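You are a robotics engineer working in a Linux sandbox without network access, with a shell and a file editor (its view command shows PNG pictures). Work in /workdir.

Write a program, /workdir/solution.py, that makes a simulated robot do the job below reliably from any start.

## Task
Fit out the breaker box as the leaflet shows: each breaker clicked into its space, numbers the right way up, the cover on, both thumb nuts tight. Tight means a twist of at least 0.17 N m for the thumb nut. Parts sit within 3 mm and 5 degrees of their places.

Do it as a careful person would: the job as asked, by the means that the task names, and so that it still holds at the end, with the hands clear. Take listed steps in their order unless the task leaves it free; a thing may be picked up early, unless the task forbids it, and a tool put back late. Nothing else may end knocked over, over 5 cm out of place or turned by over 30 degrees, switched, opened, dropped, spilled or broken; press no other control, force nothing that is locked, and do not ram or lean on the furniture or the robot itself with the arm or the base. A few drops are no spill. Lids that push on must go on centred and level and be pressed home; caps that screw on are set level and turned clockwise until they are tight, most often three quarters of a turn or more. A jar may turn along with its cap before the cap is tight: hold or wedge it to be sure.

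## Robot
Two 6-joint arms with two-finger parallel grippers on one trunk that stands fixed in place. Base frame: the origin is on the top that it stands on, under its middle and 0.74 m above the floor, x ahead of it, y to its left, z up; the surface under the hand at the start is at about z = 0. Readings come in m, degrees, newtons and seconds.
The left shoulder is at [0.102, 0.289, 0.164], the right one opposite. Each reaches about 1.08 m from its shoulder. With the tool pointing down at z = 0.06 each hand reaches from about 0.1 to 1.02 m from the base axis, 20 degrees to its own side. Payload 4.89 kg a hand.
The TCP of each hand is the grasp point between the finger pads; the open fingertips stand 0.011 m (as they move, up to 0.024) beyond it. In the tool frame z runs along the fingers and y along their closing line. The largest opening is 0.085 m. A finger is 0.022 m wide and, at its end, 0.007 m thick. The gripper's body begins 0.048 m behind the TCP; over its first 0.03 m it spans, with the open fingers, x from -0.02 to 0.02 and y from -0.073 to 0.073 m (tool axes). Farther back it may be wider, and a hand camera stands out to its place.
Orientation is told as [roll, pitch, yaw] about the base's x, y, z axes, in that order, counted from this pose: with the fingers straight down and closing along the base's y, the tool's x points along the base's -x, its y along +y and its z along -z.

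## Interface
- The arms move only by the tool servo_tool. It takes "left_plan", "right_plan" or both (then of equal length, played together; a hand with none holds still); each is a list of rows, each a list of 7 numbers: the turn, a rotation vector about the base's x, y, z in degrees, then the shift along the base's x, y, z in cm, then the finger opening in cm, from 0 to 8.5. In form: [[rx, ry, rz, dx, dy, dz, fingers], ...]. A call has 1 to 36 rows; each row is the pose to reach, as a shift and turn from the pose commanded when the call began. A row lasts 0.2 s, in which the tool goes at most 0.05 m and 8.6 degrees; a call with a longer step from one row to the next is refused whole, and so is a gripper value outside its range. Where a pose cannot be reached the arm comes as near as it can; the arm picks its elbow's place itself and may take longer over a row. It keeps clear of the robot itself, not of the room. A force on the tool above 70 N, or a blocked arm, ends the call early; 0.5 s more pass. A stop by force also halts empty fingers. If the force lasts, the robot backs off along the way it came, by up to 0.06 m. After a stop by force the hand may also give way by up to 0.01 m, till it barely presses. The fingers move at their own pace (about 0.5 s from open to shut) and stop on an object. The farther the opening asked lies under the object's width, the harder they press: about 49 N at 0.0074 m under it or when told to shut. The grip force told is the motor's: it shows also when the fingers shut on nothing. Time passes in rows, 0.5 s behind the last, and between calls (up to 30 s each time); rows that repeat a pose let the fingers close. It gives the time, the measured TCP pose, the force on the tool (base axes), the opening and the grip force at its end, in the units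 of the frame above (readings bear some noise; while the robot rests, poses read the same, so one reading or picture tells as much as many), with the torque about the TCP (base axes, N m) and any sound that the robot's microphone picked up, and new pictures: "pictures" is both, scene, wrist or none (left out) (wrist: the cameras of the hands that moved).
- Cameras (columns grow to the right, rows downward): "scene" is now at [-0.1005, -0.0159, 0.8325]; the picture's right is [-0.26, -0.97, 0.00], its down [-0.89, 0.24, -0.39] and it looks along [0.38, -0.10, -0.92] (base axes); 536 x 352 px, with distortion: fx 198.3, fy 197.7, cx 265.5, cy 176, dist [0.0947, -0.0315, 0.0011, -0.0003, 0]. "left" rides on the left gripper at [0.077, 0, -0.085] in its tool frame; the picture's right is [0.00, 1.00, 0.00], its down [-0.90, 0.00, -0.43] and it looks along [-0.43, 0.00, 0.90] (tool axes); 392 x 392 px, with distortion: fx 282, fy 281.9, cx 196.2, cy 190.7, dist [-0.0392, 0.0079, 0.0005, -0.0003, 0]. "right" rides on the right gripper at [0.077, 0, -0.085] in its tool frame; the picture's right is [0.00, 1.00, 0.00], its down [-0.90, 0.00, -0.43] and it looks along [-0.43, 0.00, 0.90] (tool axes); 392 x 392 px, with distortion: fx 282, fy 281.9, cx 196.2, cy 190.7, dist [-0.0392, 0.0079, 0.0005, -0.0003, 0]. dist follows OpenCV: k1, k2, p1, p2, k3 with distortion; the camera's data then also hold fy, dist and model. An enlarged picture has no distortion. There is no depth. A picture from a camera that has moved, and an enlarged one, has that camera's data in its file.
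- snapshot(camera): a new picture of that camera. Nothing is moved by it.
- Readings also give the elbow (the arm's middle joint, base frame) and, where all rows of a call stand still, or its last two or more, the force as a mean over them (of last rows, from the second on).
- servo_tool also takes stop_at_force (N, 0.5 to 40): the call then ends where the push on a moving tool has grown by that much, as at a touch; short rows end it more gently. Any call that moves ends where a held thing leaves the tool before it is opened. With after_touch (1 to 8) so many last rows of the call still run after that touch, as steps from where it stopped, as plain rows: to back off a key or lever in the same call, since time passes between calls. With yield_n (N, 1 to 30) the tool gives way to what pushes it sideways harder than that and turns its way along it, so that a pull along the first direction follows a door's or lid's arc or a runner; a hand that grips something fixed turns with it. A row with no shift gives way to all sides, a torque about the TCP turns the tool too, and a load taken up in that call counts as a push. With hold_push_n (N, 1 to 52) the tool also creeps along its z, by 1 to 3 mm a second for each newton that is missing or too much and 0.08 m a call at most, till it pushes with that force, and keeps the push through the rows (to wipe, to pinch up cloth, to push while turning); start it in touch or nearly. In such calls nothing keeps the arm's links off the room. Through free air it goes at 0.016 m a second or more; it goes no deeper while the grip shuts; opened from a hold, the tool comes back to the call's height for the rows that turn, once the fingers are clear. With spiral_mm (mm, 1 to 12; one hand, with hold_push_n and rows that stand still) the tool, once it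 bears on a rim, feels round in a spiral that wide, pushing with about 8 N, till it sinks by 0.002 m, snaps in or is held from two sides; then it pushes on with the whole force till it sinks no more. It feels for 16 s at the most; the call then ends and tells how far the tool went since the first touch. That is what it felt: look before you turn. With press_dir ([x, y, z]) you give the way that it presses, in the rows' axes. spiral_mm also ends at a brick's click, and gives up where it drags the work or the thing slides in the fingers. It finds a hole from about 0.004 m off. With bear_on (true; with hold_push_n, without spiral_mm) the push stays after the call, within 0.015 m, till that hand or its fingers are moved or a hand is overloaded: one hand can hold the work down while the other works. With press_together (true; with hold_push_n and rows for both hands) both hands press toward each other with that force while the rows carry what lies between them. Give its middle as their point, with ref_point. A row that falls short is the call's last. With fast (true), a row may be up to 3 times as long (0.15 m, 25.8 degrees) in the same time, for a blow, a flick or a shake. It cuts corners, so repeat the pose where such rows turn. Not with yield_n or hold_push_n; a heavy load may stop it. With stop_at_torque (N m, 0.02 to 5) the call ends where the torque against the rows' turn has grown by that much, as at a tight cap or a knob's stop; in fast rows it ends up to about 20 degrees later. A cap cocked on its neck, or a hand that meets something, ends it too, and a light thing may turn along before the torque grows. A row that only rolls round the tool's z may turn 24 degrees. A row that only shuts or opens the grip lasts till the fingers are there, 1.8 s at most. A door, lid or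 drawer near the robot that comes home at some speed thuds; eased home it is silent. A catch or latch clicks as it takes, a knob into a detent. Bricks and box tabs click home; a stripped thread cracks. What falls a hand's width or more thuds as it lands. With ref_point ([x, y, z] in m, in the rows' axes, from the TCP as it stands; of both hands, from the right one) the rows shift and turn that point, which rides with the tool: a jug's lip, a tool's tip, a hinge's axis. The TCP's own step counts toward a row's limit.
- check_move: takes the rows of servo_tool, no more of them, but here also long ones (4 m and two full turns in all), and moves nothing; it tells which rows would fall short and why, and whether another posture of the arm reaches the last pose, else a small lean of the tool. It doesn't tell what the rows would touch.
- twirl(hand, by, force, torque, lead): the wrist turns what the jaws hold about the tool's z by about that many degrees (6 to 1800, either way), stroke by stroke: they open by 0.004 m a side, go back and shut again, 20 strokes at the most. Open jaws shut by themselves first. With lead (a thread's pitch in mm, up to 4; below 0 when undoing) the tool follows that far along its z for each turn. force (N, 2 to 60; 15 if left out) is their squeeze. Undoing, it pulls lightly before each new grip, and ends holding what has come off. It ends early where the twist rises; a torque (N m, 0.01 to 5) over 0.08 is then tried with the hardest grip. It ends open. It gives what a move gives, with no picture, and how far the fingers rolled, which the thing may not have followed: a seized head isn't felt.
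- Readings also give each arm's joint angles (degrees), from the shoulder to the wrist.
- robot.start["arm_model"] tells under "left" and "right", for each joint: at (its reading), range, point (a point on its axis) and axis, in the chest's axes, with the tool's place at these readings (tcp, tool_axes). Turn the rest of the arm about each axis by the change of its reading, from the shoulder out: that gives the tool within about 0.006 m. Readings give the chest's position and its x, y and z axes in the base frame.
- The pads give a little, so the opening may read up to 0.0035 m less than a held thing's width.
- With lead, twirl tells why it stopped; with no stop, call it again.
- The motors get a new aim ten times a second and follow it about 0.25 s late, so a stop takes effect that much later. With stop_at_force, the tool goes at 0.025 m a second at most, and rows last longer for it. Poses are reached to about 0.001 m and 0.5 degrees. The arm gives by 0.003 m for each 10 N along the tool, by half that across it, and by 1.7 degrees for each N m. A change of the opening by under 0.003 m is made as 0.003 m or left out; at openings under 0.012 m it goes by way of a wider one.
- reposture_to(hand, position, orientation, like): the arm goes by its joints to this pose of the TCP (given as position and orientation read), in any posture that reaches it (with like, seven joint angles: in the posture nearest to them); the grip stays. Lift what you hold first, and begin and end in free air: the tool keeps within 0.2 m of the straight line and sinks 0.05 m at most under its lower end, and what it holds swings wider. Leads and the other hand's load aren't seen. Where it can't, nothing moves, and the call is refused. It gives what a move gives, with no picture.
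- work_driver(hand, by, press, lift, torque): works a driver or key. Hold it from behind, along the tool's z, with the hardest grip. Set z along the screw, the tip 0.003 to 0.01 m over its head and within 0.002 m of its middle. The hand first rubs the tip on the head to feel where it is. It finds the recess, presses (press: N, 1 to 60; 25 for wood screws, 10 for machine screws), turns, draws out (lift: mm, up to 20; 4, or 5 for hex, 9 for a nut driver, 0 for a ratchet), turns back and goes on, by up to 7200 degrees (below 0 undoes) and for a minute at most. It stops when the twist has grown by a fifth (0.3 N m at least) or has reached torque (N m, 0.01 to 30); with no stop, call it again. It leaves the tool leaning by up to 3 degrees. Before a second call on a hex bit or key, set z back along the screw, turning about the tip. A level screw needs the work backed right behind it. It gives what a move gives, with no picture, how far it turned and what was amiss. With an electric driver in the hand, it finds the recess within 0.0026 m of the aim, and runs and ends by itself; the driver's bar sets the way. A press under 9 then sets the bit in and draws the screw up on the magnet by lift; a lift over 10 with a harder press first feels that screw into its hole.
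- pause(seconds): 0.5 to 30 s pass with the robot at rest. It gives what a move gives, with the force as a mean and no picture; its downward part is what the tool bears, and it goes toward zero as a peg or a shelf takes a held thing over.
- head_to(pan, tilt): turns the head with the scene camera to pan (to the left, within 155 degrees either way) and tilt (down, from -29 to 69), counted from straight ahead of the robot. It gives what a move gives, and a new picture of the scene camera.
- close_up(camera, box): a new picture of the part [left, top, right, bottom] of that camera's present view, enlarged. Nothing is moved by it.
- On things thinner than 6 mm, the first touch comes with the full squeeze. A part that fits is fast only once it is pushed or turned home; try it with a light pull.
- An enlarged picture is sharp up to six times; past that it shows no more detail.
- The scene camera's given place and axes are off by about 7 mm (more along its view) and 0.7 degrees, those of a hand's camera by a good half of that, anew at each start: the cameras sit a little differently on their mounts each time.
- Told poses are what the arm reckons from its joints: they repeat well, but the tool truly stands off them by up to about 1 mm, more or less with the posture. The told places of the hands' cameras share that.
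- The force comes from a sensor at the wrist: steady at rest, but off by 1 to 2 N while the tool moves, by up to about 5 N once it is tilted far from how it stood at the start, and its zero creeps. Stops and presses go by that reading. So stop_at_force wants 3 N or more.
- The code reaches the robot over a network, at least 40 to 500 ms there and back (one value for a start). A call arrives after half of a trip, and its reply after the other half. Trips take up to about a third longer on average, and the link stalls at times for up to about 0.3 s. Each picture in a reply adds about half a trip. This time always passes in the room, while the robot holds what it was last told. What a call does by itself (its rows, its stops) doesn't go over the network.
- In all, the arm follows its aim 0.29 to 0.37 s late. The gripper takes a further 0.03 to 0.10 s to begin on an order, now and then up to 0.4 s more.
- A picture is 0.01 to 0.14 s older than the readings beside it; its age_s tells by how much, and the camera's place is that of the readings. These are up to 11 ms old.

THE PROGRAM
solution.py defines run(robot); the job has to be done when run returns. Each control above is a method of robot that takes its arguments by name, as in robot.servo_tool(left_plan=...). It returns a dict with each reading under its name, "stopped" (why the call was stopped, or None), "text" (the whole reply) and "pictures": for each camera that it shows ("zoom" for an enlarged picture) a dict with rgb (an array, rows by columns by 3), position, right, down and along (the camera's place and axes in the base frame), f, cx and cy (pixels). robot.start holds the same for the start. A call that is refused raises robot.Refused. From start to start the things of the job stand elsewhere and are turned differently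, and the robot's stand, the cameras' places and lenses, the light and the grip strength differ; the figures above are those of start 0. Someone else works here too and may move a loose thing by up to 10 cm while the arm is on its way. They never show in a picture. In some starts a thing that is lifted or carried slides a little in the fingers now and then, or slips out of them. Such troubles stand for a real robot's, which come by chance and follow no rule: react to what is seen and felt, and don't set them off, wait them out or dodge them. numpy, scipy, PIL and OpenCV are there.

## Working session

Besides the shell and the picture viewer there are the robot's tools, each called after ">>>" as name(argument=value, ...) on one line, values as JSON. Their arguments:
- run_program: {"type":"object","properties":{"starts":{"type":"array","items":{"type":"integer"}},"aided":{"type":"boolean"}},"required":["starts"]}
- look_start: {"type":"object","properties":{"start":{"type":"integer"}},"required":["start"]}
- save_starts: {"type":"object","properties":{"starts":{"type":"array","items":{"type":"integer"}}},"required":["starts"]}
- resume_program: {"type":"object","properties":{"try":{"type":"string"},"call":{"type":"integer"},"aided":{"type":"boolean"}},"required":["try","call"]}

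Start 0 reads:
time_s: 0.0
left_position: [0.5739, 0.444, 0.2529]
left_orientation: [0.0, 0.0, -0.1]
left_wrist_force: [0.1, 0.1, 0.0]
left_torque: [-0.02, 0.01, 0.0]
left_opening: 0.0853
left_finger_force: 0.0
left_joint angles: [-17.8, 2.1, 0.0, 101.7, 103.8, 90.0, -17.9]
left_elbow: [0.0769, 0.4179, 0.589]
right_position: [0.4665, -0.0893, 0.3514]
right_orientation: [0.0, 0.0, 0.0]
right_wrist_force: [-0.1, 0.2, 0.1]
right_torque: [-0.03, -0.01, 0.0]
right_opening: 0.0853
right_finger_force: 0.1
right_joint angles: [24.3, 2.0, 0.0, 87.3, 89.3, 90.0, 24.3]
right_elbow: [0.0709, -0.4081, 0.5893]
chest position: [0.0001, -0.0, 0.164]
chest axes: [[1.0, 0.0, 0.0], [0.0, 1.0, 0.0], [0.0, 0.0, 1.0]]
head pan, tilt: [-15.0, 66.9]
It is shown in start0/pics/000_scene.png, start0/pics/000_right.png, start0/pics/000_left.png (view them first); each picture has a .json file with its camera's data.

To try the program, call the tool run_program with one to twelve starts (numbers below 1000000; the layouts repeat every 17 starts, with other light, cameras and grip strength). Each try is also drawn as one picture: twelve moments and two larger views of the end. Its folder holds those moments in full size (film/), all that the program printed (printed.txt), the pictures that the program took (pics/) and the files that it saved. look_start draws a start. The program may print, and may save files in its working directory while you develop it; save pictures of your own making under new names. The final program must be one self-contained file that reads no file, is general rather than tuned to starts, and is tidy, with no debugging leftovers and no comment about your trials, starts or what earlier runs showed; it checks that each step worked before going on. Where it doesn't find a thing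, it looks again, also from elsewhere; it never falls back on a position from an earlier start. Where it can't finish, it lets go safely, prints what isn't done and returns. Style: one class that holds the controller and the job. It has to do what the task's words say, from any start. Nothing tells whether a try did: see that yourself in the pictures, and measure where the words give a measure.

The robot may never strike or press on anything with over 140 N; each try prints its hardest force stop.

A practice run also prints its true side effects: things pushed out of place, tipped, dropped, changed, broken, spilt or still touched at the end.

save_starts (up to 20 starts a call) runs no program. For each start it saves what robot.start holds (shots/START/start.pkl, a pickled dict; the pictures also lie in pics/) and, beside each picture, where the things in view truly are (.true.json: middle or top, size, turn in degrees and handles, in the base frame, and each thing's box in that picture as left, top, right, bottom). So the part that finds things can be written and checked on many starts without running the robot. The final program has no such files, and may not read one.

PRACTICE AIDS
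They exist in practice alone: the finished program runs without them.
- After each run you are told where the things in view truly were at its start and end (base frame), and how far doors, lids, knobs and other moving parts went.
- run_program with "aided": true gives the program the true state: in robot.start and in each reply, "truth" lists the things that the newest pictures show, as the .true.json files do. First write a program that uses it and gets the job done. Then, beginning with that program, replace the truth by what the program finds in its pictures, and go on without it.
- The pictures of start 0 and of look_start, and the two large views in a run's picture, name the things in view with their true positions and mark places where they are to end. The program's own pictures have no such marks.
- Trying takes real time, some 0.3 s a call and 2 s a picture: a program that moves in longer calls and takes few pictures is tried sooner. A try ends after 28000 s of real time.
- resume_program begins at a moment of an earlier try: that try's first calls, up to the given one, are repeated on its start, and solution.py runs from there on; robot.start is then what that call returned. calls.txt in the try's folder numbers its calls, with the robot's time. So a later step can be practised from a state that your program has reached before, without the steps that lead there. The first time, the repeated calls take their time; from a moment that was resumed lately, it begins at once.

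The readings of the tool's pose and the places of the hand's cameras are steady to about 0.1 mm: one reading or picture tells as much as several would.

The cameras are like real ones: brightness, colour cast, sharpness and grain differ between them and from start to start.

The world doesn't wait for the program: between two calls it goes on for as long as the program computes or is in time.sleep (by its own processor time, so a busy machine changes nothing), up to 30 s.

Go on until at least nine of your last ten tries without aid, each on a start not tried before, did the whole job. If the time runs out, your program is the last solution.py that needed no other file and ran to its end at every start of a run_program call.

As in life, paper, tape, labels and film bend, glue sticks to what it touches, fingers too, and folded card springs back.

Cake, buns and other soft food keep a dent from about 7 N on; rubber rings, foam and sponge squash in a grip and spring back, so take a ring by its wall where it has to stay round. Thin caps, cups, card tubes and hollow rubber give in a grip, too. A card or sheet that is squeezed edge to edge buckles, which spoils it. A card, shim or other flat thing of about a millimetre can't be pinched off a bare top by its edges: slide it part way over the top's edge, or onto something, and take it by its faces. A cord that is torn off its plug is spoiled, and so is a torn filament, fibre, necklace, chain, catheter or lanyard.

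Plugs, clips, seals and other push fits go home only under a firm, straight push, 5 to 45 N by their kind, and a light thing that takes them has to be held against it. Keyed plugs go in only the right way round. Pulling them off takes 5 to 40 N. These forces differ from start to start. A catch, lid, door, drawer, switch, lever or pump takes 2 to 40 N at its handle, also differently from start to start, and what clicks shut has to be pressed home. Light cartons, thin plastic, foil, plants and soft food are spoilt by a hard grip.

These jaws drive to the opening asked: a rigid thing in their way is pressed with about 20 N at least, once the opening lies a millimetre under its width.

```bash
cd /workdir; ls -laR . | head -50; cat start0/pics/*.json; nproc; free -g; python3 -c "import cv2, numpy, scipy, sys; print(cv2.__version__, numpy.__version__, scipy.__version__, sys.version)"
```

```text
.:
total 16
drwxr-xr-x  4 agent agent 4096 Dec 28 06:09 .
drwxr-xr-x 22 root  root  4096 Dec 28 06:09 ..
drwxr-xr-x  2 agent agent 4096 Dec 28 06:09 pics
drwxr-xr-x  3 agent agent 4096 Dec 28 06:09 start0

./pics:
total 8
drwxr-xr-x 2 agent agent 4096 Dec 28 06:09 .
drwxr-xr-x 4 agent agent 4096 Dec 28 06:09 ..

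./start0:
total 12
drwxr-xr-x 3 agent agent 4096 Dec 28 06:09 .
drwxr-xr-x 4 agent agent 4096 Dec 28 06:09 ..
drwxr-xr-x 2 agent agent 4096 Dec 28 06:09 pics

./start0/pics:
total 728
drwxr-xr-x 2 agent agent   4096 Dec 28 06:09 .
drwxr-xr-x 3 agent agent   4096 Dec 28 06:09 ..
-rw-r--r-- 1 agent agent    274 Jan  1  1970 000_left.json
-rw-r--r-- 1 agent agent 174445 Jan  1  1970 000_left.png
-rw-r--r-- 1 agent agent    275 Jan  1  1970 000_right.json
-rw-r--r-- 1 agent agent 228270 Jan  1  1970 000_right.png
-rw-r--r-- 1 agent agent    280 Jan  1  1970 000_scene.json
-rw-r--r-- 1 agent agent 315625 Jan  1  1970 000_scene.png
{"position": [0.4961, 0.4434, 0.3382], "right": [0.0021, 1.0, 0.0015], "down": [0.9029, -0.0025, 0.4298], "along": [0.4298, 0.0004, -0.9029], "f": 282.0, "cx": 196.2, "cy": 190.7, "fy": 281.9, "dist": [-0.0392, 0.0079, 0.0005, -0.0003, 0], "model": "radial", "age_s": 0.047}{"position": [0.3892, -0.0899, 0.4361], "right": [0.0006, 1.0, 0.0014], "down": [0.9031, -0.0012, 0.4293], "along": [0.4293, 0.0011, -0.9031], "f": 282.0, "cx": 196.2, "cy": 190.7, "fy": 281.9, "dist": [-0.0392, 0.0079, 0.0005, -0.0003, 0], "model": "radial", "age_s": 0.042}{"position": [-0.1005, -0.0159, 0.8325], "right": [-0.2583, -0.9661, 0.0], "down": [-0.8885, 0.2376, -0.3926], "along": [0.3793, -0.1014, -0.9197], "f": 198.3, "cx": 265.5, "cy": 176.0, "fy": 197.7, "dist": [0.0947, -0.0315, 0.0011, -0.0003, 0], "model": "radial", "age_s": 0.036}2
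               total        used        free      shared  buff/cache   available
Mem:               3           0           3           0           0           3
Swap:              0           0           0
4.12.0 2.3.5 1.16.1 3.13.15 (main, Aug  5 2026, 12:25:43) [GCC 15.3.0]
```

View /workdir/start0/pics/000_scene.png

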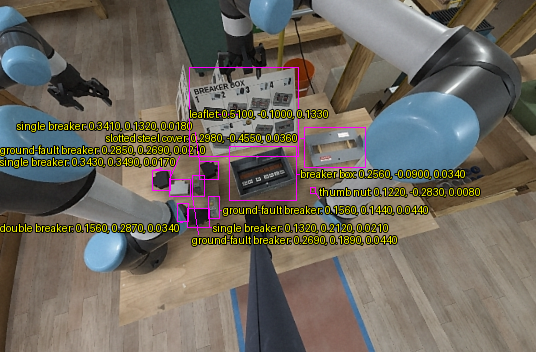

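View /workdir/start0/pics/000_right.png

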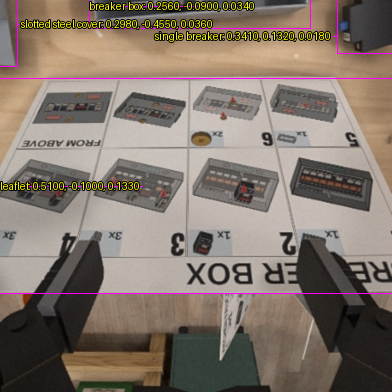

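View /workdir/start0/pics/000_left.png

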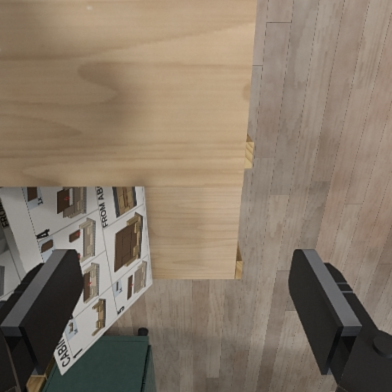

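>>> save_starts(starts=[0,1,2,3,4,5,6,7,8,9,10,11,12,13,14,15,16])

```text
shots/0: start.pkl, pics/000_scene.true.json, pics/000_right.true.json, pics/000_left.true.json
shots/1: start.pkl, pics/000_scene.true.json, pics/000_right.true.json, pics/000_left.true.json
shots/2: start.pkl, pics/000_scene.true.json, pics/000_right.true.json, pics/000_left.true.json
shots/3: start.pkl, pics/000_scene.true.json, pics/000_right.true.json, pics/000_left.true.json
shots/4: start.pkl, pics/000_scene.true.json, pics/000_right.true.json, pics/000_left.true.json
shots/5: start.pkl, pics/000_scene.true.json, pics/000_right.true.json, pics/000_left.true.json
shots/6: start.pkl, pics/000_scene.true.json, pics/000_right.true.json, pics/000_left.true.json
shots/7: start.pkl, pics/000_scene.true.json, pics/000_right.true.json, pics/000_left.true.json
shots/8: start.pkl, pics/000_scene.true.json, pics/000_right.true.json, pics/000_left.true.json
shots/9: start.pkl, pics/000_scene.true.json, pics/000_right.true.json, pics/000_left.true.json
shots/10: start.pkl, pics/000_scene.true.json, pics/000_right.true.json, pics/000_left.true.json
shots/11: start.pkl, pics/000_scene.true.json, pics/000_right.true.json, pics/000_left.true.json
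shots/12: start.pkl, pics/000_scene.true.json, pics/000_right.true.json, pics/000_left.true.json
shots/13: start.pkl, pics/000_scene.true.json, pics/000_right.true.json, pics/000_left.true.json
shots/14: start.pkl, pics/000_scene.true.json, pics/000_right.true.json, pics/000_left.true.json
shots/15: start.pkl, pics/000_scene.true.json, pics/000_right.true.json, pics/000_left.true.json
shots/16: start.pkl, pics/000_scene.true.json, pics/000_right.true.json, pics/000_left.true.json
```

>>> look_start(start=1)

```text
time_s: 0.0
left_position: [0.3348, 0.7347, 0.2552]
left_orientation: [0.0, -0.1, 0.0]
left_wrist_force: [0.0, -0.2, -0.5]
left_torque: [0.01, 0.0, -0.01]
left_opening: 0.0853
left_finger_force: 0.1
left_joint angles: [-67.6, -11.8, 0.0, 114.0, 102.2, 89.9, -67.6]
left_elbow: [0.033, 0.3369, 0.5799]
right_position: [0.4743, 0.0234, 0.2582]
right_orientation: [0.0, 0.0, 0.0]
right_wrist_force: [0.0, 0.1, -0.3]
right_torque: [-0.01, 0.0, 0.0]
right_opening: 0.0853
right_finger_force: 0.0
right_joint angles: [34.2, 14.6, 0.0, 86.5, 101.1, 90.0, 34.1]
right_elbow: [0.145, -0.3539, 0.5748]
chest position: [0.0, -0.0, 0.1638]
chest axes: [[1.0, 0.0, 0.0], [0.0, 1.0, 0.0], [0.0, 0.0, 1.0]]
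head pan, tilt: [-2.3, 64.2]
pictures: runs/002_start1/pics/000_scene.png, runs/002_start1/pics/000_right.png, runs/002_start1/pics/000_left.png
```

```bash
cd /workdir; ls shots/0 shots/0/pics; cat shots/0/pics/000_scene.true.json; echo; cat shots/0/pics/000_right.true.json; python3 -c "
import pickle
d=pickle.load(open('shots/0/start.pkl','rb'))
for k,v in d.items():
    if k=='pictures':
        for c,p in v.items(): print(c,{a:(b if a!='rgb' else b.shape) for a,b in p.items()})
    else: print(k,':',v)
"
```

```text
shots/0:
pics
start.pkl

shots/0/pics:
000_left.json
000_left.png
000_left.true.json
000_right.json
000_right.png
000_right.true.json
000_scene.json
000_scene.png
000_scene.true.json
{"time_s": 0.0, "things": [{"name": "breaker box", "centre": [0.256, -0.09, 0.034], "size": [0.25, 0.17, 0.067], "yaw": -87.0, "tilt": 0, "foot_top_z": [0.0, 0.067], "box": [229, 146, 296, 200]}, {"name": "slotted steel cover", "centre": [0.298, -0.455, 0.036], "size": [0.25, 0.17, 0.026], "yaw": -95.0, "tilt": 0, "foot_top_z": [0.023, 0.049], "box": [304, 127, 365, 167]}, {"name": "ground-fault breaker", "centre": [0.156, 0.144, 0.044], "size": [0.025, 0.076, 0.069], "yaw": -93.0, "tilt": 0, "foot_top_z": [0.009, 0.078], "box": [208, 196, 219, 218]}, {"name": "single breaker", "centre": [0.343, 0.349, 0.017], "size": [0.025, 0.076, 0.069], "yaw": 55.0, "tilt": 96, "foot_top_z": [-0.002, 0.036], "box": [152, 170, 170, 190]}, {"name": "double breaker", "centre": [0.156, 0.287, 0.034], "size": [0.05, 0.076, 0.069], "yaw": 166.0, "tilt": 90, "foot_top_z": [0.009, 0.059], "box": [177, 203, 188, 221]}, {"name": "ground-fault breaker", "centre": [0.285, 0.269, 0.021], "size": [0.025, 0.076, 0.069], "yaw": 39.0, "tilt": 90, "foot_top_z": [0.009, 0.034], "box": [169, 179, 190, 196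]}, {"name": "single breaker", "centre": [0.341, 0.132, 0.018], "size": [0.025, 0.076, 0.069], "yaw": -3.0, "tilt": 93, "foot_top_z": [-0.001, 0.037], "box": [199, 161, 218, 179]}, {"name": "single breaker", "centre": [0.132, 0.212, 0.021], "size": [0.025, 0.076, 0.069], "yaw": 140.0, "tilt": 90, "foot_top_z": [0.009, 0.034], "box": [187, 208, 209, 227]}, {"name": "ground-fault breaker", "centre": [0.269, 0.189, 0.044], "size": [0.025, 0.076, 0.069], "yaw": -93.0, "tilt": 0, "foot_top_z": [0.009, 0.078], "box": [192, 175, 204, 196]}, {"name": "thumb nut", "centre": [0.122, -0.283, 0.008], "size": [0.025, 0.025, 0.016], "yaw": 161.0, "tilt": 0, "foot_top_z": [0.0, 0.016], "box": [310, 187, 315, 193]}, {"name": "leaflet", "centre": [0.51, -0.1, 0.133], "size": [0.42, 0.193, 0.265], "yaw": -90.0, "tilt": 0, "foot_top_z": [0.0, 0.265], "box": [189, 67, 298, 156]}]}
{"time_s": 0.0, "things": [{"name": "breaker box", "centre": [0.256, -0.09, 0.034], "size": [0.25, 0.17, 0.067], "yaw": -87.0, "tilt": 0, "foot_top_z": [0.0, 0.067], "box": [89, -14, 310, 28]}, {"name": "slotted steel cover", "centre": [0.298, -0.455, 0.036], "size": [0.25, 0.17, 0.026], "yaw": -95.0, "tilt": 0, "foot_top_z": [0.023, 0.049], "box": [-9, -13, 17, 66]}, {"name": "ground-fault breaker", "centre": [0.156, 0.144, 0.044], "size": [0.025, 0.076, 0.069], "yaw": -93.0, "tilt": 0, "foot_top_z": [0.009, 0.078]}, {"name": "single breaker", "centre": [0.343, 0.349, 0.017], "size": [0.025, 0.076, 0.069], "yaw": 55.0, "tilt": 96, "foot_top_z": [-0.002, 0.036]}, {"name": "double breaker", "centre": [0.156, 0.287, 0.034], "size": [0.05, 0.076, 0.069], "yaw": 166.0, "tilt": 90, "foot_top_z": [0.009, 0.059]}, {"name": "ground-fault breaker", "centre": [0.285, 0.269, 0.021], "size": [0.025, 0.076, 0.069], "yaw": 39.0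, "tilt": 90, "foot_top_z": [0.009, 0.034]}, {"name": "single breaker", "centre": [0.341, 0.132, 0.018], "size": [0.025, 0.076, 0.069], "yaw": -3.0, "tilt": 93, "foot_top_z": [-0.001, 0.037], "box": [337, -14, 401, 53]}, {"name": "single breaker", "centre": [0.132, 0.212, 0.021], "size": [0.025, 0.076, 0.069], "yaw": 140.0, "tilt": 90, "foot_top_z": [0.009, 0.034]}, {"name": "ground-fault breaker", "centre": [0.269, 0.189, 0.044], "size": [0.025, 0.076, 0.069], "yaw": -93.0, "tilt": 0, "foot_top_z": [0.009, 0.078]}, {"name": "thumb nut", "centre": [0.122, -0.283, 0.008], "size": [0.025, 0.025, 0.016], "yaw": 161.0, "tilt": 0, "foot_top_z": [0.0, 0.016]}, {"name": "leaflet", "centre": [0.51, -0.1, 0.133], "size": [0.42, 0.193, 0.265], "yaw": -90.0, "tilt": 0, "foot_top_z": [0.0, 0.265], "box": [-10, 78, 402, 293]}]}stopped : None
text : time_s: 0.0
left_position: [0.5739, 0.444, 0.2529]
left_orientation: [0.0, 0.0, -0.1]
left_wrist_force: [0.1, 0.1, 0.0]
left_torque: [-0.02, 0.01, 0.0]
left_opening: 0.0853
left_finger_force: 0.0
left_joint angles: [-17.8, 2.1, 0.0, 101.7, 103.8, 90.0, -17.9]
left_elbow: [0.0769, 0.4179, 0.589]
right_position: [0.4665, -0.0893, 0.3514]
right_orientation: [0.0, 0.0, 0.0]
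right_wrist_force: [-0.1, 0.2, 0.1]
right_torque: [-0.03, -0.01, 0.0]
right_opening: 0.0853
right_finger_force: 0.1
right_joint angles: [24.3, 2.0, 0.0, 87.3, 89.3, 90.0, 24.3]
right_elbow: [0.0709, -0.4081, 0.5893]
chest position: [0.0001, -0.0, 0.164]
chest axes: [[1.0, 0.0, 0.0], [0.0, 1.0, 0.0], [0.0, 0.0, 1.0]]
head pan, tilt: [-15.0, 66.9]
time_s : 0.0
left_position : [0.5739, 0.444, 0.2529]
left_orientation : [0.0, 0.0, -0.1]
left_wrist_force : [0.1, 0.1, 0.0]
left_torque : [-0.02, 0.01, 0.0]
left_opening : 0.0853
left_finger_force : 0.0
left_joint angles : [-17.8, 2.1, 0.0, 101.7, 103.8, 90.0, -17.9]
left_elbow : [0.0769, 0.4179, 0.589]
right_position : [0.4665, -0.0893, 0.3514]
right_orientation : [0.0, 0.0, 0.0]
right_wrist_force : [-0.1, 0.2, 0.1]
right_torque : [-0.03, -0.01, 0.0]
right_opening : 0.0853
right_finger_force : 0.1
right_joint angles : [24.3, 2.0, 0.0, 87.3, 89.3, 90.0, 24.3]
right_elbow : [0.0709, -0.4081, 0.5893]
chest position : [0.0001, -0.0, 0.164]
chest axes : [[1.0, 0.0, 0.0], [0.0, 1.0, 0.0], [0.0, 0.0, 1.0]]
head pan, tilt : [-15.0, 66.9]
scene {'position': array([-0.1005, -0.0159,  0.8325]), 'right': array([-0.2583, -0.9661,  0.    ]), 'down': array([-0.8885,  0.2376, -0.3926]), 'along': array([ 0.3793, -0.1014, -0.9197]), 'f': 198.3, 'cx': 265.5, 'cy': 176.0, 'fy': 197.7, 'dist': array([ 0.0947, -0.0315,  0.0011, -0.0003,  0.    ]), 'model': 'radial', 'age_s': 0.036, 'rgb': (352, 536, 3)}
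right {'position': array([ 0.3892, -0.0899,  0.4361]), 'right': array([6.0e-04, 1.0e+00, 1.4e-03]), 'down': array([ 0.9031, -0.0012,  0.4293]), 'along': array([ 0.4293,  0.0011, -0.9031]), 'f': 282.0, 'cx': 196.2, 'cy': 190.7, 'fy': 281.9, 'dist': array([-0.0392,  0.0079,  0.0005, -0.0003,  0.    ]), 'model': 'radial', 'age_s': 0.042, 'rgb': (392, 392, 3)}
left {'position': array([0.4961, 0.4434, 0.3382]), 'right': array([0.0021, 1.    , 0.0015]), 'down': array([ 0.9029, -0.0025,  0.4298]), 'along': array([ 4.298e-01,  4.000e-04, -9.029e-01]), 'f': 282.0, 'cx': 196.2, 'cy': 190.7, 'fy': 281.9, 'dist': array([-0.0392,  0.0079,  0.0005, -0.0003,  0.    ]), 'model': 'radial', 'age_s': 0.047, 'rgb': (392, 392, 3)}
arm_model : {'left': {'at': [-17.79, 2.12, 0.01, 101.68, 103.8, 89.99, -17.88], 'range': [[-170.0, 170.0], [-95.0, 112.0], [0.0, 0.0], [2.0, 164.0], [-66.0, 273.0], [-170.0, 170.0], [-175.0, 175.0]], 'point': [[0.06, 0.42, 0.0], [0.1022, 0.2886, 0.0], [0.1022, 0.2886, 0.0], [0.0771, 0.4181, 0.4247], [0.4396, 0.5345, 0.3312], [0.4784, 0.4136, 0.3312], [0.5736, 0.4441, 0.2312]], 'axis': [[0.0, 0.0, -1.0], [-0.3056, 0.9522, 0.0], [0.0, 0.0, 0.0], [-0.3056, 0.9522, 0.0], [0.3056, -0.9522, 0.0], [0.9522, 0.3056, -0.0001], [0.0, 0.0002, 1.0]], 'slides': [False, False, False, False, False, False, False], 'tcp': [0.5736, 0.4441, 0.0892], 'tool_axes': [[-1.0, 0.0014, 0.0], [0.0014, 1.0, -0.0002], [0.0, -0.0002, -1.0]]}, 'right': {'at': [24.32, 1.99, 0.0, 87.3, 89.28, 89.98, 24.31], 'range': [[-170.0, 170.0], [-95.0, 112.0], [0.0, 0.0], [2.0, 164.0], [-66.0, 273.0], [-170.0, 170.0], [-175.0, 175.0]], 'point': [[0.06, -0.42, 0.0], [0.0032, -0.2942, 0.0], [0.0032, -0.2942, 0.0], [0.0706, -0.4075, 0.4248], [0.4278, -0.2461, 0.4296], [0.3755, -0.1304, 0.4296], [0.4666, -0.0892,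 0.3296]], 'axis': [[0.0, 0.0, 1.0], [-0.4118, 0.9113, 0.0], [0.0, 0.0, 0.0], [-0.4118, 0.9113, 0.0], [0.4118, -0.9113, 0.0], [-0.9113, -0.4118, 0.0003], [-0.0004, 0.0001, -1.0]], 'slides': [False, False, False, False, False, False, False], 'tcp': [0.4665, -0.0892, 0.1875], 'tool_axes': [[-1.0, -0.0002, 0.0004], [-0.0002, 1.0, 0.0001], [-0.0004, 0.0001, -1.0]]}}
```

View /workdir/runs/002_start1/pics/000_scene.png

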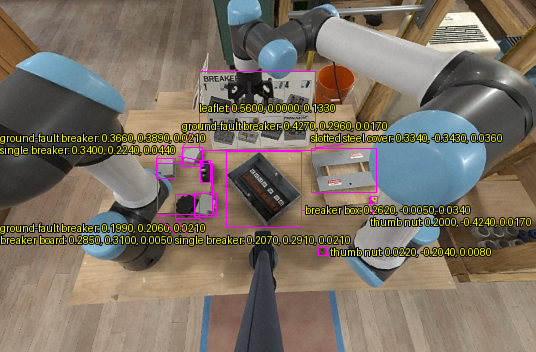

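```bash
cd /workdir; python3 -c "
import json,pickle
for s in range(17):
    print('=== start',s)
    d=pickle.load(open(f'shots/{s}/start.pkl','rb'))
    print('  L',d['left_position'],'R',d['right_position'],d['head pan, tilt'],d['pictures']['scene']['position'], d['chest position'])
    seen={}
    for c in ['scene','right','left']:
        for t in json.load(open(f'shots/{s}/pics/000_{c}.true.json'))['things']:
            seen[(t['name'],tuple(t['centre']))]=t
    for k,t in sorted(seen.items()):
        print('  ',t['name'],t['centre'],t['size'],t['yaw'],t['tilt'],t['foot_top_z'],{a:b for a,b in t.items() if a not in ('name','centre','size','yaw','tilt','foot_top_z','box')})
"
```

```text
=== start 0
  L [0.5739, 0.444, 0.2529] R [0.4665, -0.0893, 0.3514] [-15.0, 66.9] [-0.1005 -0.0159  0.8325] [0.0001, -0.0, 0.164]
   breaker box [0.256, -0.09, 0.034] [0.25, 0.17, 0.067] -87.0 0 [0.0, 0.067] {}
   double breaker [0.156, 0.287, 0.034] [0.05, 0.076, 0.069] 166.0 90 [0.009, 0.059] {}
   ground-fault breaker [0.156, 0.144, 0.044] [0.025, 0.076, 0.069] -93.0 0 [0.009, 0.078] {}
   ground-fault breaker [0.269, 0.189, 0.044] [0.025, 0.076, 0.069] -93.0 0 [0.009, 0.078] {}
   ground-fault breaker [0.285, 0.269, 0.021] [0.025, 0.076, 0.069] 39.0 90 [0.009, 0.034] {}
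   leaflet [0.51, -0.1, 0.133] [0.42, 0.193, 0.265] -90.0 0 [0.0, 0.265] {}
   single breaker [0.132, 0.212, 0.021] [0.025, 0.076, 0.069] 140.0 90 [0.009, 0.034] {}
   single breaker [0.341, 0.132, 0.018] [0.025, 0.076, 0.069] -3.0 93 [-0.001, 0.037] {}
   single breaker [0.343, 0.349, 0.017] [0.025, 0.076, 0.069] 55.0 96 [-0.002, 0.036] {}
   slotted steel cover [0.298, -0.455, 0.036] [0.25, 0.17, 0.026] -95.0 0 [0.023, 0.049] {}
   thumb nut [0.122, -0.283, 0.008] [0.025, 0.025, 0.016] 161.0 0 [0.0, 0.016] {}
=== start 1
  L [0.3348, 0.7347, 0.2552] R [0.4743, 0.0234, 0.2582] [-2.3, 64.2] [-0.0947 -0.0026  0.8356] [0.0, -0.0, 0.1638]
   breaker board [0.285, 0.31, 0.005] [0.21, 0.21, 0.009] -90.0 0 [0.0, 0.009] {}
   breaker box [0.262, -0.005, 0.034] [0.25, 0.17, 0.067] 38.0 0 [0.0, 0.067] {}
   ground-fault breaker [0.199, 0.206, 0.021] [0.025, 0.076, 0.069] -108.0 90 [0.009, 0.034] {}
   ground-fault breaker [0.366, 0.389, 0.021] [0.025, 0.076, 0.069] 84.0 90 [0.009, 0.034] {}
   ground-fault breaker [0.427, 0.296, 0.017] [0.025, 0.076, 0.069] 0.0 92 [-0.001, 0.035] {}
   leaflet [0.56, 0.0, 0.133] [0.42, 0.193, 0.265] -90.0 0 [0.0, 0.265] {}
   single breaker [0.207, 0.291, 0.021] [0.025, 0.076, 0.069] 120.0 90 [0.009, 0.034] {}
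   single breaker [0.34, 0.224, 0.044] [0.025, 0.076, 0.069] -90.0 0 [0.009, 0.078] {}
   slotted steel cover [0.334, -0.343, 0.036] [0.25, 0.17, 0.026] -85.0 0 [0.023, 0.049] {}
   thumb nut [0.022, -0.204, 0.008] [0.025, 0.025, 0.016] 52.0 0 [0.0, 0.016] {}
   thumb nut [0.2, -0.424, 0.017] [0.025, 0.025, 0.016] 146.0 0 [0.009, 0.025] {}
=== start 2
  L [0.4935, 0.3516, 0.2831] R [0.5363, -0.1656, 0.2577] [2.6, 61.7] [-0.0915  0.0031  0.8384] [0.0, 0.0001, 0.164]
   breaker board [0.285, 0.26, 0.005] [0.21, 0.21, 0.009] -90.0 0 [0.0, 0.009] {}
   breaker box [0.278, -0.056, 0.034] [0.25, 0.17, 0.067] -153.0 0 [0.0, 0.067] {}
   cover board [0.312, -0.344, 0.012] [0.22, 0.235, 0.023] -92.0 0 [0.0, 0.023] {}
   double breaker [0.255, 0.348, 0.034] [0.05, 0.076, 0.069] 90.0 90 [0.009, 0.059] {}
   ground-fault breaker [0.23, 0.18, 0.044] [0.025, 0.076, 0.069] -90.0 0 [0.009, 0.078] {}
   ground-fault breaker [0.34, 0.231, 0.044] [0.025, 0.076, 0.069] -90.0 0 [0.009, 0.078] {}
   ground-fault breaker [0.362, 0.281, 0.021] [0.025, 0.076, 0.069] -72.0 90 [0.009, 0.034] {}
   leaflet [0.546, 0.0, 0.133] [0.42, 0.193, 0.265] -90.0 0 [0.0, 0.265] {}
   single breaker [0.24, 0.255, 0.021] [0.025, 0.076, 0.069] 106.0 90 [0.009, 0.034] {}
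   single breaker [0.316, 0.138, 0.019] [0.025, 0.076, 0.069] -90.0 83 [0.0, 0.038] {}
   single breaker [0.413, 0.404, 0.012] [0.025, 0.076, 0.069] -73.0 90 [0.0, 0.025] {}
   slotted steel cover [0.342, -0.345, 0.036] [0.25, 0.17, 0.026] -92.0 0 [0.023, 0.049] {}
   thumb nut [0.15, -0.249, 0.008] [0.025, 0.025, 0.016] 6.0 0 [0.0, 0.016] {}
   thumb nut [0.198, -0.41, 0.017] [0.025, 0.025, 0.016] 160.0 0 [0.009, 0.025] {}Traceback (most recent call last):
  File "<string>", line 12, in <module>
    print('  ',t['name'],t['centre'],t['size'],t['yaw'],t['tilt'],t['foot_top_z'],{a:b for a,b in t.items() if a not in ('name','centre','size','yaw','tilt','foot_top_z','box')})
                                     ~^^^^^^^^
KeyError: 'size'
```

```bash
cd /workdir; mkdir -p tmp; python3 -c "
import pickle,numpy as np,cv2
ims=[]
for s in range(17):
    d=pickle.load(open(f'shots/{s}/start.pkl','rb'))
    im=d['pictures']['scene']['rgb'].copy()
    im=im[40:290,90:450]
    im=cv2.resize(im,None,fx=1.8,fy=1.8,interpolation=cv2.INTER_CUBIC)
    cv2.putText(im,str(s),(5,25),0,0.9,(255,255,0),2)
    ims.append(im)
ims.append(ims[0]*0)
for k in range(2):
    sub=ims[9*k:9*k+9]
    cv2.imwrite(f'tmp/scenes{k}.png',np.vstack([np.hstack(sub[3*i:3*i+3]) for i in range(3)])[:,:,::-1])
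"
```

```text
(no output)
```

```bash
cd /workdir; cat > tmp/lst.py <<'E'
import json,pickle,sys
for s in range(3,17):
    print('=== start',s)
    d=pickle.load(open(f'shots/{s}/start.pkl','rb'))
    print('  L',d['left_position'],'R',d['right_position'],d['head pan, tilt'])
    seen={}
    for c in ['scene','right','left']:
        for t in json.load(open(f'shots/{s}/pics/000_{c}.true.json'))['things']:
            seen[(t['name'],tuple(t.get('centre',[0])))]=t
    for k,t in sorted(seen.items()):
        print('  ',t['name'][:14],t.get('centre'),t.get('size') if 'breaker' != t['name'][-7:] and t['name'] not in('leaflet','thumb nut','breaker box','slotted steel cover') else '',t.get('yaw'),t.get('tilt'),{a:b for a,b in t.items() if a not in ('name','centre','size','yaw','tilt','foot_top_z','box')} or '')
E
python3 tmp/lst.py
```

```text
=== start 3
  L [0.4815, 0.3996, 0.2723] R [0.5134, -0.2819, 0.2719] [1.3, 65.8]
   breaker board [0.286, 0.257, 0.005] [0.21, 0.21, 0.009] -84.0 0 
   breaker box [0.264, -0.023, 0.034]  144.0 0 
   cover board [0.302, -0.338, 0.012] [0.22, 0.235, 0.023] -101.0 0 
   ground-fault b [0.24, 0.171, 0.044]  -84.0 0 
   ground-fault b [0.337, 0.291, 0.044]  -84.0 0 
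   ground-fault b [0.344, 0.234, 0.044]  -84.0 0 
   leaflet [0.56, -0.05, 0.133]  -90.0 0 
   single breaker [0.233, 0.232, 0.044]  -84.0 0 
   single breaker [0.331, 0.348, 0.044]  -84.0 0 
   single breaker [0.384, 0.172, 0.021]  -74.0 90 
   slotted steel  [0.331, -0.344, 0.036]  -101.0 0 
   thumb nut [0.199, -0.342, 0.017]  -32.0 0 
   thumb nut [0.211, -0.225, 0.017]  149.0 0 
   work light cor [0.819, -0.436, 0.052] None None None {'corners': [[0.702, -0.546, -0.17], [0.702, -0.546, -0.17], [0.943, -0.33, 0.29], [0.943, -0.33, 0.29]], 'top_z': 0.297}
=== start 4
  L [0.5798, 0.489, 0.309] R [0.5548, -0.0898, 0.3187] [-3.0, 64.2]
   breaker box [0.294, -0.018, 0.034]  -17.0 0 
   double breaker [0.223, 0.352, 0.034]  101.0 90 
   ground-fault b [0.262, 0.184, 0.021]  44.0 90 
   ground-fault b [0.412, 0.291, 0.018]  0.0 88 
   ground-fault b [0.417, 0.214, 0.018]  0.0 90 
   leaflet [0.56, -0.05, 0.133]  -90.0 0 
   single breaker [0.23, 0.242, 0.044]  -90.0 0 
   single breaker [0.34, 0.174, 0.044]  -90.0 0 
   single breaker [0.426, 0.385, 0.016]  35.0 95 
   slotted steel  [0.35, -0.355, 0.036]  -94.0 0 
   thumb nut [0.153, -0.281, 0.008]  57.0 0 
   thumb nut [0.197, -0.304, 0.011]  21.0 48 
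=== start 5
  L [0.4551, 0.4552, 0.2858] R [0.5552, -0.0791, 0.2953] [-3.0, 65.8]
   breaker board [0.273, 0.255, 0.005] [0.21, 0.21, 0.009] -96.0 0 
   breaker box [0.306, -0.058, 0.034]  -122.0 0 
   ground-fault b [0.219, 0.157, 0.021]  -96.0 90 
   ground-fault b [0.324, 0.22, 0.044]  -96.0 0 
   ground-fault b [0.331, 0.277, 0.044]  -96.0 0 
   leaflet [0.56, -0.05, 0.133]  -90.0 0 
   single breaker [0.216, 0.243, 0.044]  -96.0 0 
   single breaker [0.342, 0.373, 0.018]  84.0 93 
   single breaker [0.343, 0.149, 0.021]  -110.0 90 
   slotted steel  [0.335, -0.382, 0.036]  -80.0 0 
   thumb nut [0.09, -0.221, 0.008]  -146.0 0 
   thumb nut [0.197, -0.31, 0.017]  -129.0 0 
=== start 6
  L [0.4942, 0.3424, 0.259] R [0.5571, -0.065, 0.2801] [2.1, 65.1]
   breaker board [0.285, 0.26, 0.005] [0.21, 0.21, 0.009] -90.0 0 
   breaker box [0.287, -0.083, 0.034]  -9.0 0 
   double breaker [0.205, 0.339, 0.034]  134.0 90 
   ground-fault b [0.249, 0.133, 0.017]  -90.0 101 
   ground-fault b [0.374, 0.219, 0.021]  90.0 90 
   ground-fault b [0.426, 0.31, 0.012]  -39.0 90 
   leaflet [0.56, -0.05, 0.133]  -90.0 0 
   single breaker [0.202, 0.256, 0.021]  -180.0 90 
   single breaker [0.347, 0.394, 0.017]  90.0 98 
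   single breaker [0.423, 0.17, 0.013]  -1.0 88 
   slotted steel  [0.332, -0.356, 0.036]  -87.0 0 
   thumb nut [0.106, -0.271, 0.008]  89.0 0 
=== start 7
  L [0.5748, 0.4714, 0.3139] R [0.5597, -0.0473, 0.2473] [-2.0, 66.1]
   breaker box [0.266, -0.07, 0.034]  31.0 0 
   ground-fault b [0.244, 0.146, 0.018]  -92.0 80 
   ground-fault b [0.329, 0.303, 0.044]  -88.0 0 
   ground-fault b [0.332, 0.245, 0.044]  -88.0 0 
   leaflet [0.551, 0.014, 0.133]  -90.0 0 
   single breaker [0.224, 0.264, 0.021]  -2.0 90 
   single breaker [0.351, 0.174, 0.021]  -44.0 90 
   single breaker [0.354, 0.375, 0.021]  84.0 90 
   slotted steel  [0.348, -0.375, 0.036]  -90.0 0 
   thumb nut [0.097, -0.281, 0.008]  133.0 0 
   thumb nut [0.159, -0.256, 0.008]  -131.0 0 
=== start 8
  L [0.6474, 0.2522, 0.3081] R [0.4192, -0.6068, 0.3083] [-11.1, 68.4]
   breaker box [0.248, -0.122, 0.034]  113.0 0 
   cover board [0.256, -0.425, 0.012] [0.22, 0.235, 0.023] -101.0 0 
   ground-fault b [0.154, 0.107, 0.044]  -92.0 0 
   ground-fault b [0.259, 0.14, 0.021]  -174.0 90 
   ground-fault b [0.268, 0.211, 0.044]  -92.0 0 
   leaflet [0.51, -0.1, 0.133]  -90.0 0 
   single breaker [0.156, 0.169, 0.044]  -92.0 0 
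   single breaker [0.229, 0.305, 0.019]  88.0 84 
   single breaker [0.329, 0.088, 0.019]  -2.0 88 
   slotted steel  [0.285, -0.431, 0.036]  -101.0 0 
   thumb nut [0.09, -0.306, 0.008]  116.0 0 
   work light cor [0.769, -0.486, 0.052] None None None {'corners': [[0.652, -0.596, -0.17], [0.652, -0.596, -0.17], [0.893, -0.38, 0.29], [0.893, -0.38, 0.29]], 'top_z': 0.297}
=== start 9
  L [0.6, 0.4942, 0.2548] R [0.4746, 0.0117, 0.2987] [-8.3, 62.4]
   breaker board [0.292, 0.281, 0.005] [0.21, 0.21, 0.009] -85.0 0 
   breaker box [0.278, -0.032, 0.034]  -26.0 0 
   double breaker [0.228, 0.338, 0.034]  63.0 90 
   ground-fault b [0.244, 0.197, 0.044]  -85.0 0 
   ground-fault b [0.344, 0.315, 0.044]  -85.0 0 
   ground-fault b [0.349, 0.257, 0.044]  -85.0 0 
   leaflet [0.554, -0.073, 0.133]  -91.0 0 
   single breaker [0.238, 0.258, 0.044]  -85.0 0 
   single breaker [0.372, 0.372, 0.021]  43.0 90 
   single breaker [0.432, 0.251, 0.016]  5.0 99 
   slotted steel  [0.325, -0.404, 0.036]  -93.0 0 
   thumb nut [0.076, -0.291, 0.008]  -39.0 0 
   thumb nut [0.186, -0.293, 0.017]  -32.0 0 
=== start 10
  L [0.5523, 0.5275, 0.317] R [0.5555, -0.0792, 0.3354] [0.4, 67.1]
   breaker box [0.291, -0.021, 0.034]  -162.0 0 
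   double breaker [0.201, 0.32, 0.034]  165.0 90 
   ground-fault b [0.244, 0.175, 0.021]  -142.0 90 
   ground-fault b [0.341, 0.263, 0.021]  -85.0 90 
   ground-fault b [0.418, 0.243, 0.013]  -3.0 88 
   leaflet [0.56, -0.05, 0.133]  -90.0 0 
   single breaker [0.23, 0.242, 0.044]  -90.0 0 
   single breaker [0.33, 0.396, 0.017]  90.0 96 
   single breaker [0.386, 0.166, 0.021]  -53.0 90 
   slotted steel  [0.332, -0.284, 0.036]  -91.0 0 
   thumb nut [0.114, -0.248, 0.008]  177.0 0 
=== start 11
  L [0.4779, 0.4387, 0.3318] R [0.4301, -0.5263, 0.3474] [4.7, 69.2]
   breaker board [0.3, 0.264, 0.005] [0.21, 0.21, 0.009] -93.0 0 
   breaker box [0.272, -0.022, 0.034]  -167.0 0 
   cover board [0.307, -0.349, 0.012] [0.22, 0.235, 0.023] -103.0 0 
   double breaker [0.218, 0.392, 0.032]  107.0 77 
   ground-fault b [0.241, 0.187, 0.044]  -93.0 0 
   ground-fault b [0.357, 0.29, 0.044]  -93.0 0 
   ground-fault b [0.424, 0.217, 0.018]  -3.0 92 
   single breaker [0.244, 0.249, 0.044]  -93.0 0 
   single breaker [0.371, 0.164, 0.021]  -83.0 90 
   single breaker [0.409, 0.39, 0.018]  87.0 88 
   slotted steel  [0.336, -0.356, 0.036]  -103.0 0 
   thumb nut [0.007, -0.266, 0.008]  -26.0 0 
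=== start 12
  L [0.5472, 0.516, 0.3501] R [0.5133, -0.2818, 0.2722] [-2.8, 68.0]
   breaker box [0.271, -0.056, 0.034]  162.0 0 
   cover board [0.294, -0.391, 0.012] [0.22, 0.235, 0.023] -83.0 0 
   ground-fault b [0.239, 0.178, 0.044]  -84.0 0 
   ground-fault b [0.337, 0.299, 0.044]  -84.0 0 
   ground-fault b [0.343, 0.241, 0.044]  -84.0 0 
   leaflet [0.544, -0.053, 0.133]  -90.0 0 
   single breaker [0.233, 0.24, 0.044]  -84.0 0 
   single breaker [0.288, 0.37, 0.021]  96.0 87 
   single breaker [0.334, 0.166, 0.021]  -86.0 90 
   slotted steel  [0.324, -0.387, 0.036]  -83.0 0 
   thumb nut [0.044, -0.231, 0.008]  -119.0 0 
   thumb nut [0.15, -0.231, 0.008]  57.0 0 
   work light cor [0.819, -0.436, 0.052] None None None {'corners': [[0.702, -0.546, -0.17], [0.702, -0.546, -0.17], [0.943, -0.33, 0.29], [0.943, -0.33, 0.29]], 'top_z': 0.297}
=== start 13
  L [0.4979, 0.4759, 0.2906] R [0.3867, 0.0334, 0.3473] [4.8, 65.4]
   breaker board [0.285, 0.26, 0.005] [0.21, 0.21, 0.009] -90.0 0 
   breaker box [0.313, 0.043, 0.034]  5.0 0 
   double breaker [0.236, 0.393, 0.03]  90.0 97 
   ground-fault b [0.23, 0.18, 0.044]  -90.0 0 
   ground-fault b [0.34, 0.231, 0.044]  -90.0 0 
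   ground-fault b [0.417, 0.271, 0.018]  0.0 85 
   leaflet [0.56, -0.05, 0.133]  -90.0 0 
   single breaker [0.23, 0.242, 0.044]  -90.0 0 
   single breaker [0.34, 0.174, 0.044]  -90.0 0 
   single breaker [0.403, 0.387, 0.018]  43.0 90 
   slotted steel  [0.343, -0.291, 0.036]  -91.0 0 
   thumb nut [0.123, -0.221, 0.008]  -31.0 0 
   thumb nut [0.221, -0.232, 0.017]  -8.0 0 
=== start 14
  L [0.2846, 0.7628, 0.3229] R [0.3828, 0.0669, 0.3012] [-1.8, 64.4]
   breaker board [0.271, 0.347, 0.005] [0.21, 0.21, 0.009] -94.0 0 
   breaker box [0.308, 0.008, 0.034]  169.0 0 
   double breaker [0.205, 0.424, 0.034]  55.0 90 
   ground-fault b [0.21, 0.271, 0.044]  -94.0 0 
   ground-fault b [0.3, 0.316, 0.021]  129.0 90 
   ground-fault b [0.328, 0.372, 0.044]  -94.0 0 
   leaflet [0.56, 0.05, 0.133]  -90.0 0 
   single breaker [0.215, 0.333, 0.044]  -94.0 0 
   single breaker [0.319, 0.257, 0.044]  -94.0 0 
   single breaker [0.332, 0.428, 0.044]  -94.0 0 
   slotted steel  [0.316, -0.293, 0.036]  -83.0 0 
   thumb nut [0.018, -0.206, 0.008]  38.0 0 
   thumb nut [0.113, -0.18, 0.008]  154.0 0 
=== start 15
  L [0.2872, 0.7616, 0.2777] R [0.5136, -0.2815, 0.2724] [8.9, 65.0]
   breaker box [0.278, 0.049, 0.034]  -77.0 0 
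   cover board [0.303, -0.274, 0.012] [0.22, 0.235, 0.023] -92.0 0 
   ground-fault b [0.232, 0.265, 0.044]  -91.0 0 
   ground-fault b [0.343, 0.313, 0.044]  -91.0 0 
   ground-fault b [0.345, 0.371, 0.044]  -91.0 0 
   leaflet [0.551, 0.051, 0.133]  -91.0 0 
   single breaker [0.245, 0.326, 0.021]  -2.0 90 
   single breaker [0.367, 0.257, 0.021]  158.0 90 
   single breaker [0.417, 0.464, 0.018]  35.0 90 
   slotted steel  [0.333, -0.274, 0.036]  -92.0 0 
   thumb nut [0.15, -0.188, 0.008]  109.0 0 
   thumb nut [0.215, -0.333, 0.017]  -120.0 0 
   work light cor [0.819, -0.336, 0.052] None None None {'corners': [[0.702, -0.446, -0.17], [0.702, -0.446, -0.17], [0.943, -0.23, 0.29], [0.943, -0.23, 0.29]], 'top_z': 0.297}
=== start 16
  L [0.5278, 0.3726, 0.2792] R [0.5455, -0.1322, 0.2865] [-8.7, 63.1]
   breaker board [0.277, 0.245, 0.005] [0.21, 0.21, 0.009] -88.0 0 
   breaker box [0.304, -0.029, 0.034]  -105.0 0 
   cover board [0.317, -0.368, 0.012] [0.22, 0.235, 0.023] -92.0 0 
   double breaker [0.149, 0.295, 0.03]  -178.0 103 
   ground-fault b [0.225, 0.163, 0.044]  -88.0 0 
   ground-fault b [0.295, 0.286, 0.021]  144.0 90 
   ground-fault b [0.333, 0.218, 0.044]  -88.0 0 
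   leaflet [0.56, -0.05, 0.133]  -90.0 0 
   single breaker [0.222, 0.225, 0.044]  -88.0 0 
   single breaker [0.332, 0.367, 0.019]  92.0 92 
   single breaker [0.41, 0.17, 0.018]  2.0 92 
   slotted steel  [0.347, -0.369, 0.036]  -92.0 0 
   thumb nut [0.147, -0.319, 0.008]  -102.0 0 
```

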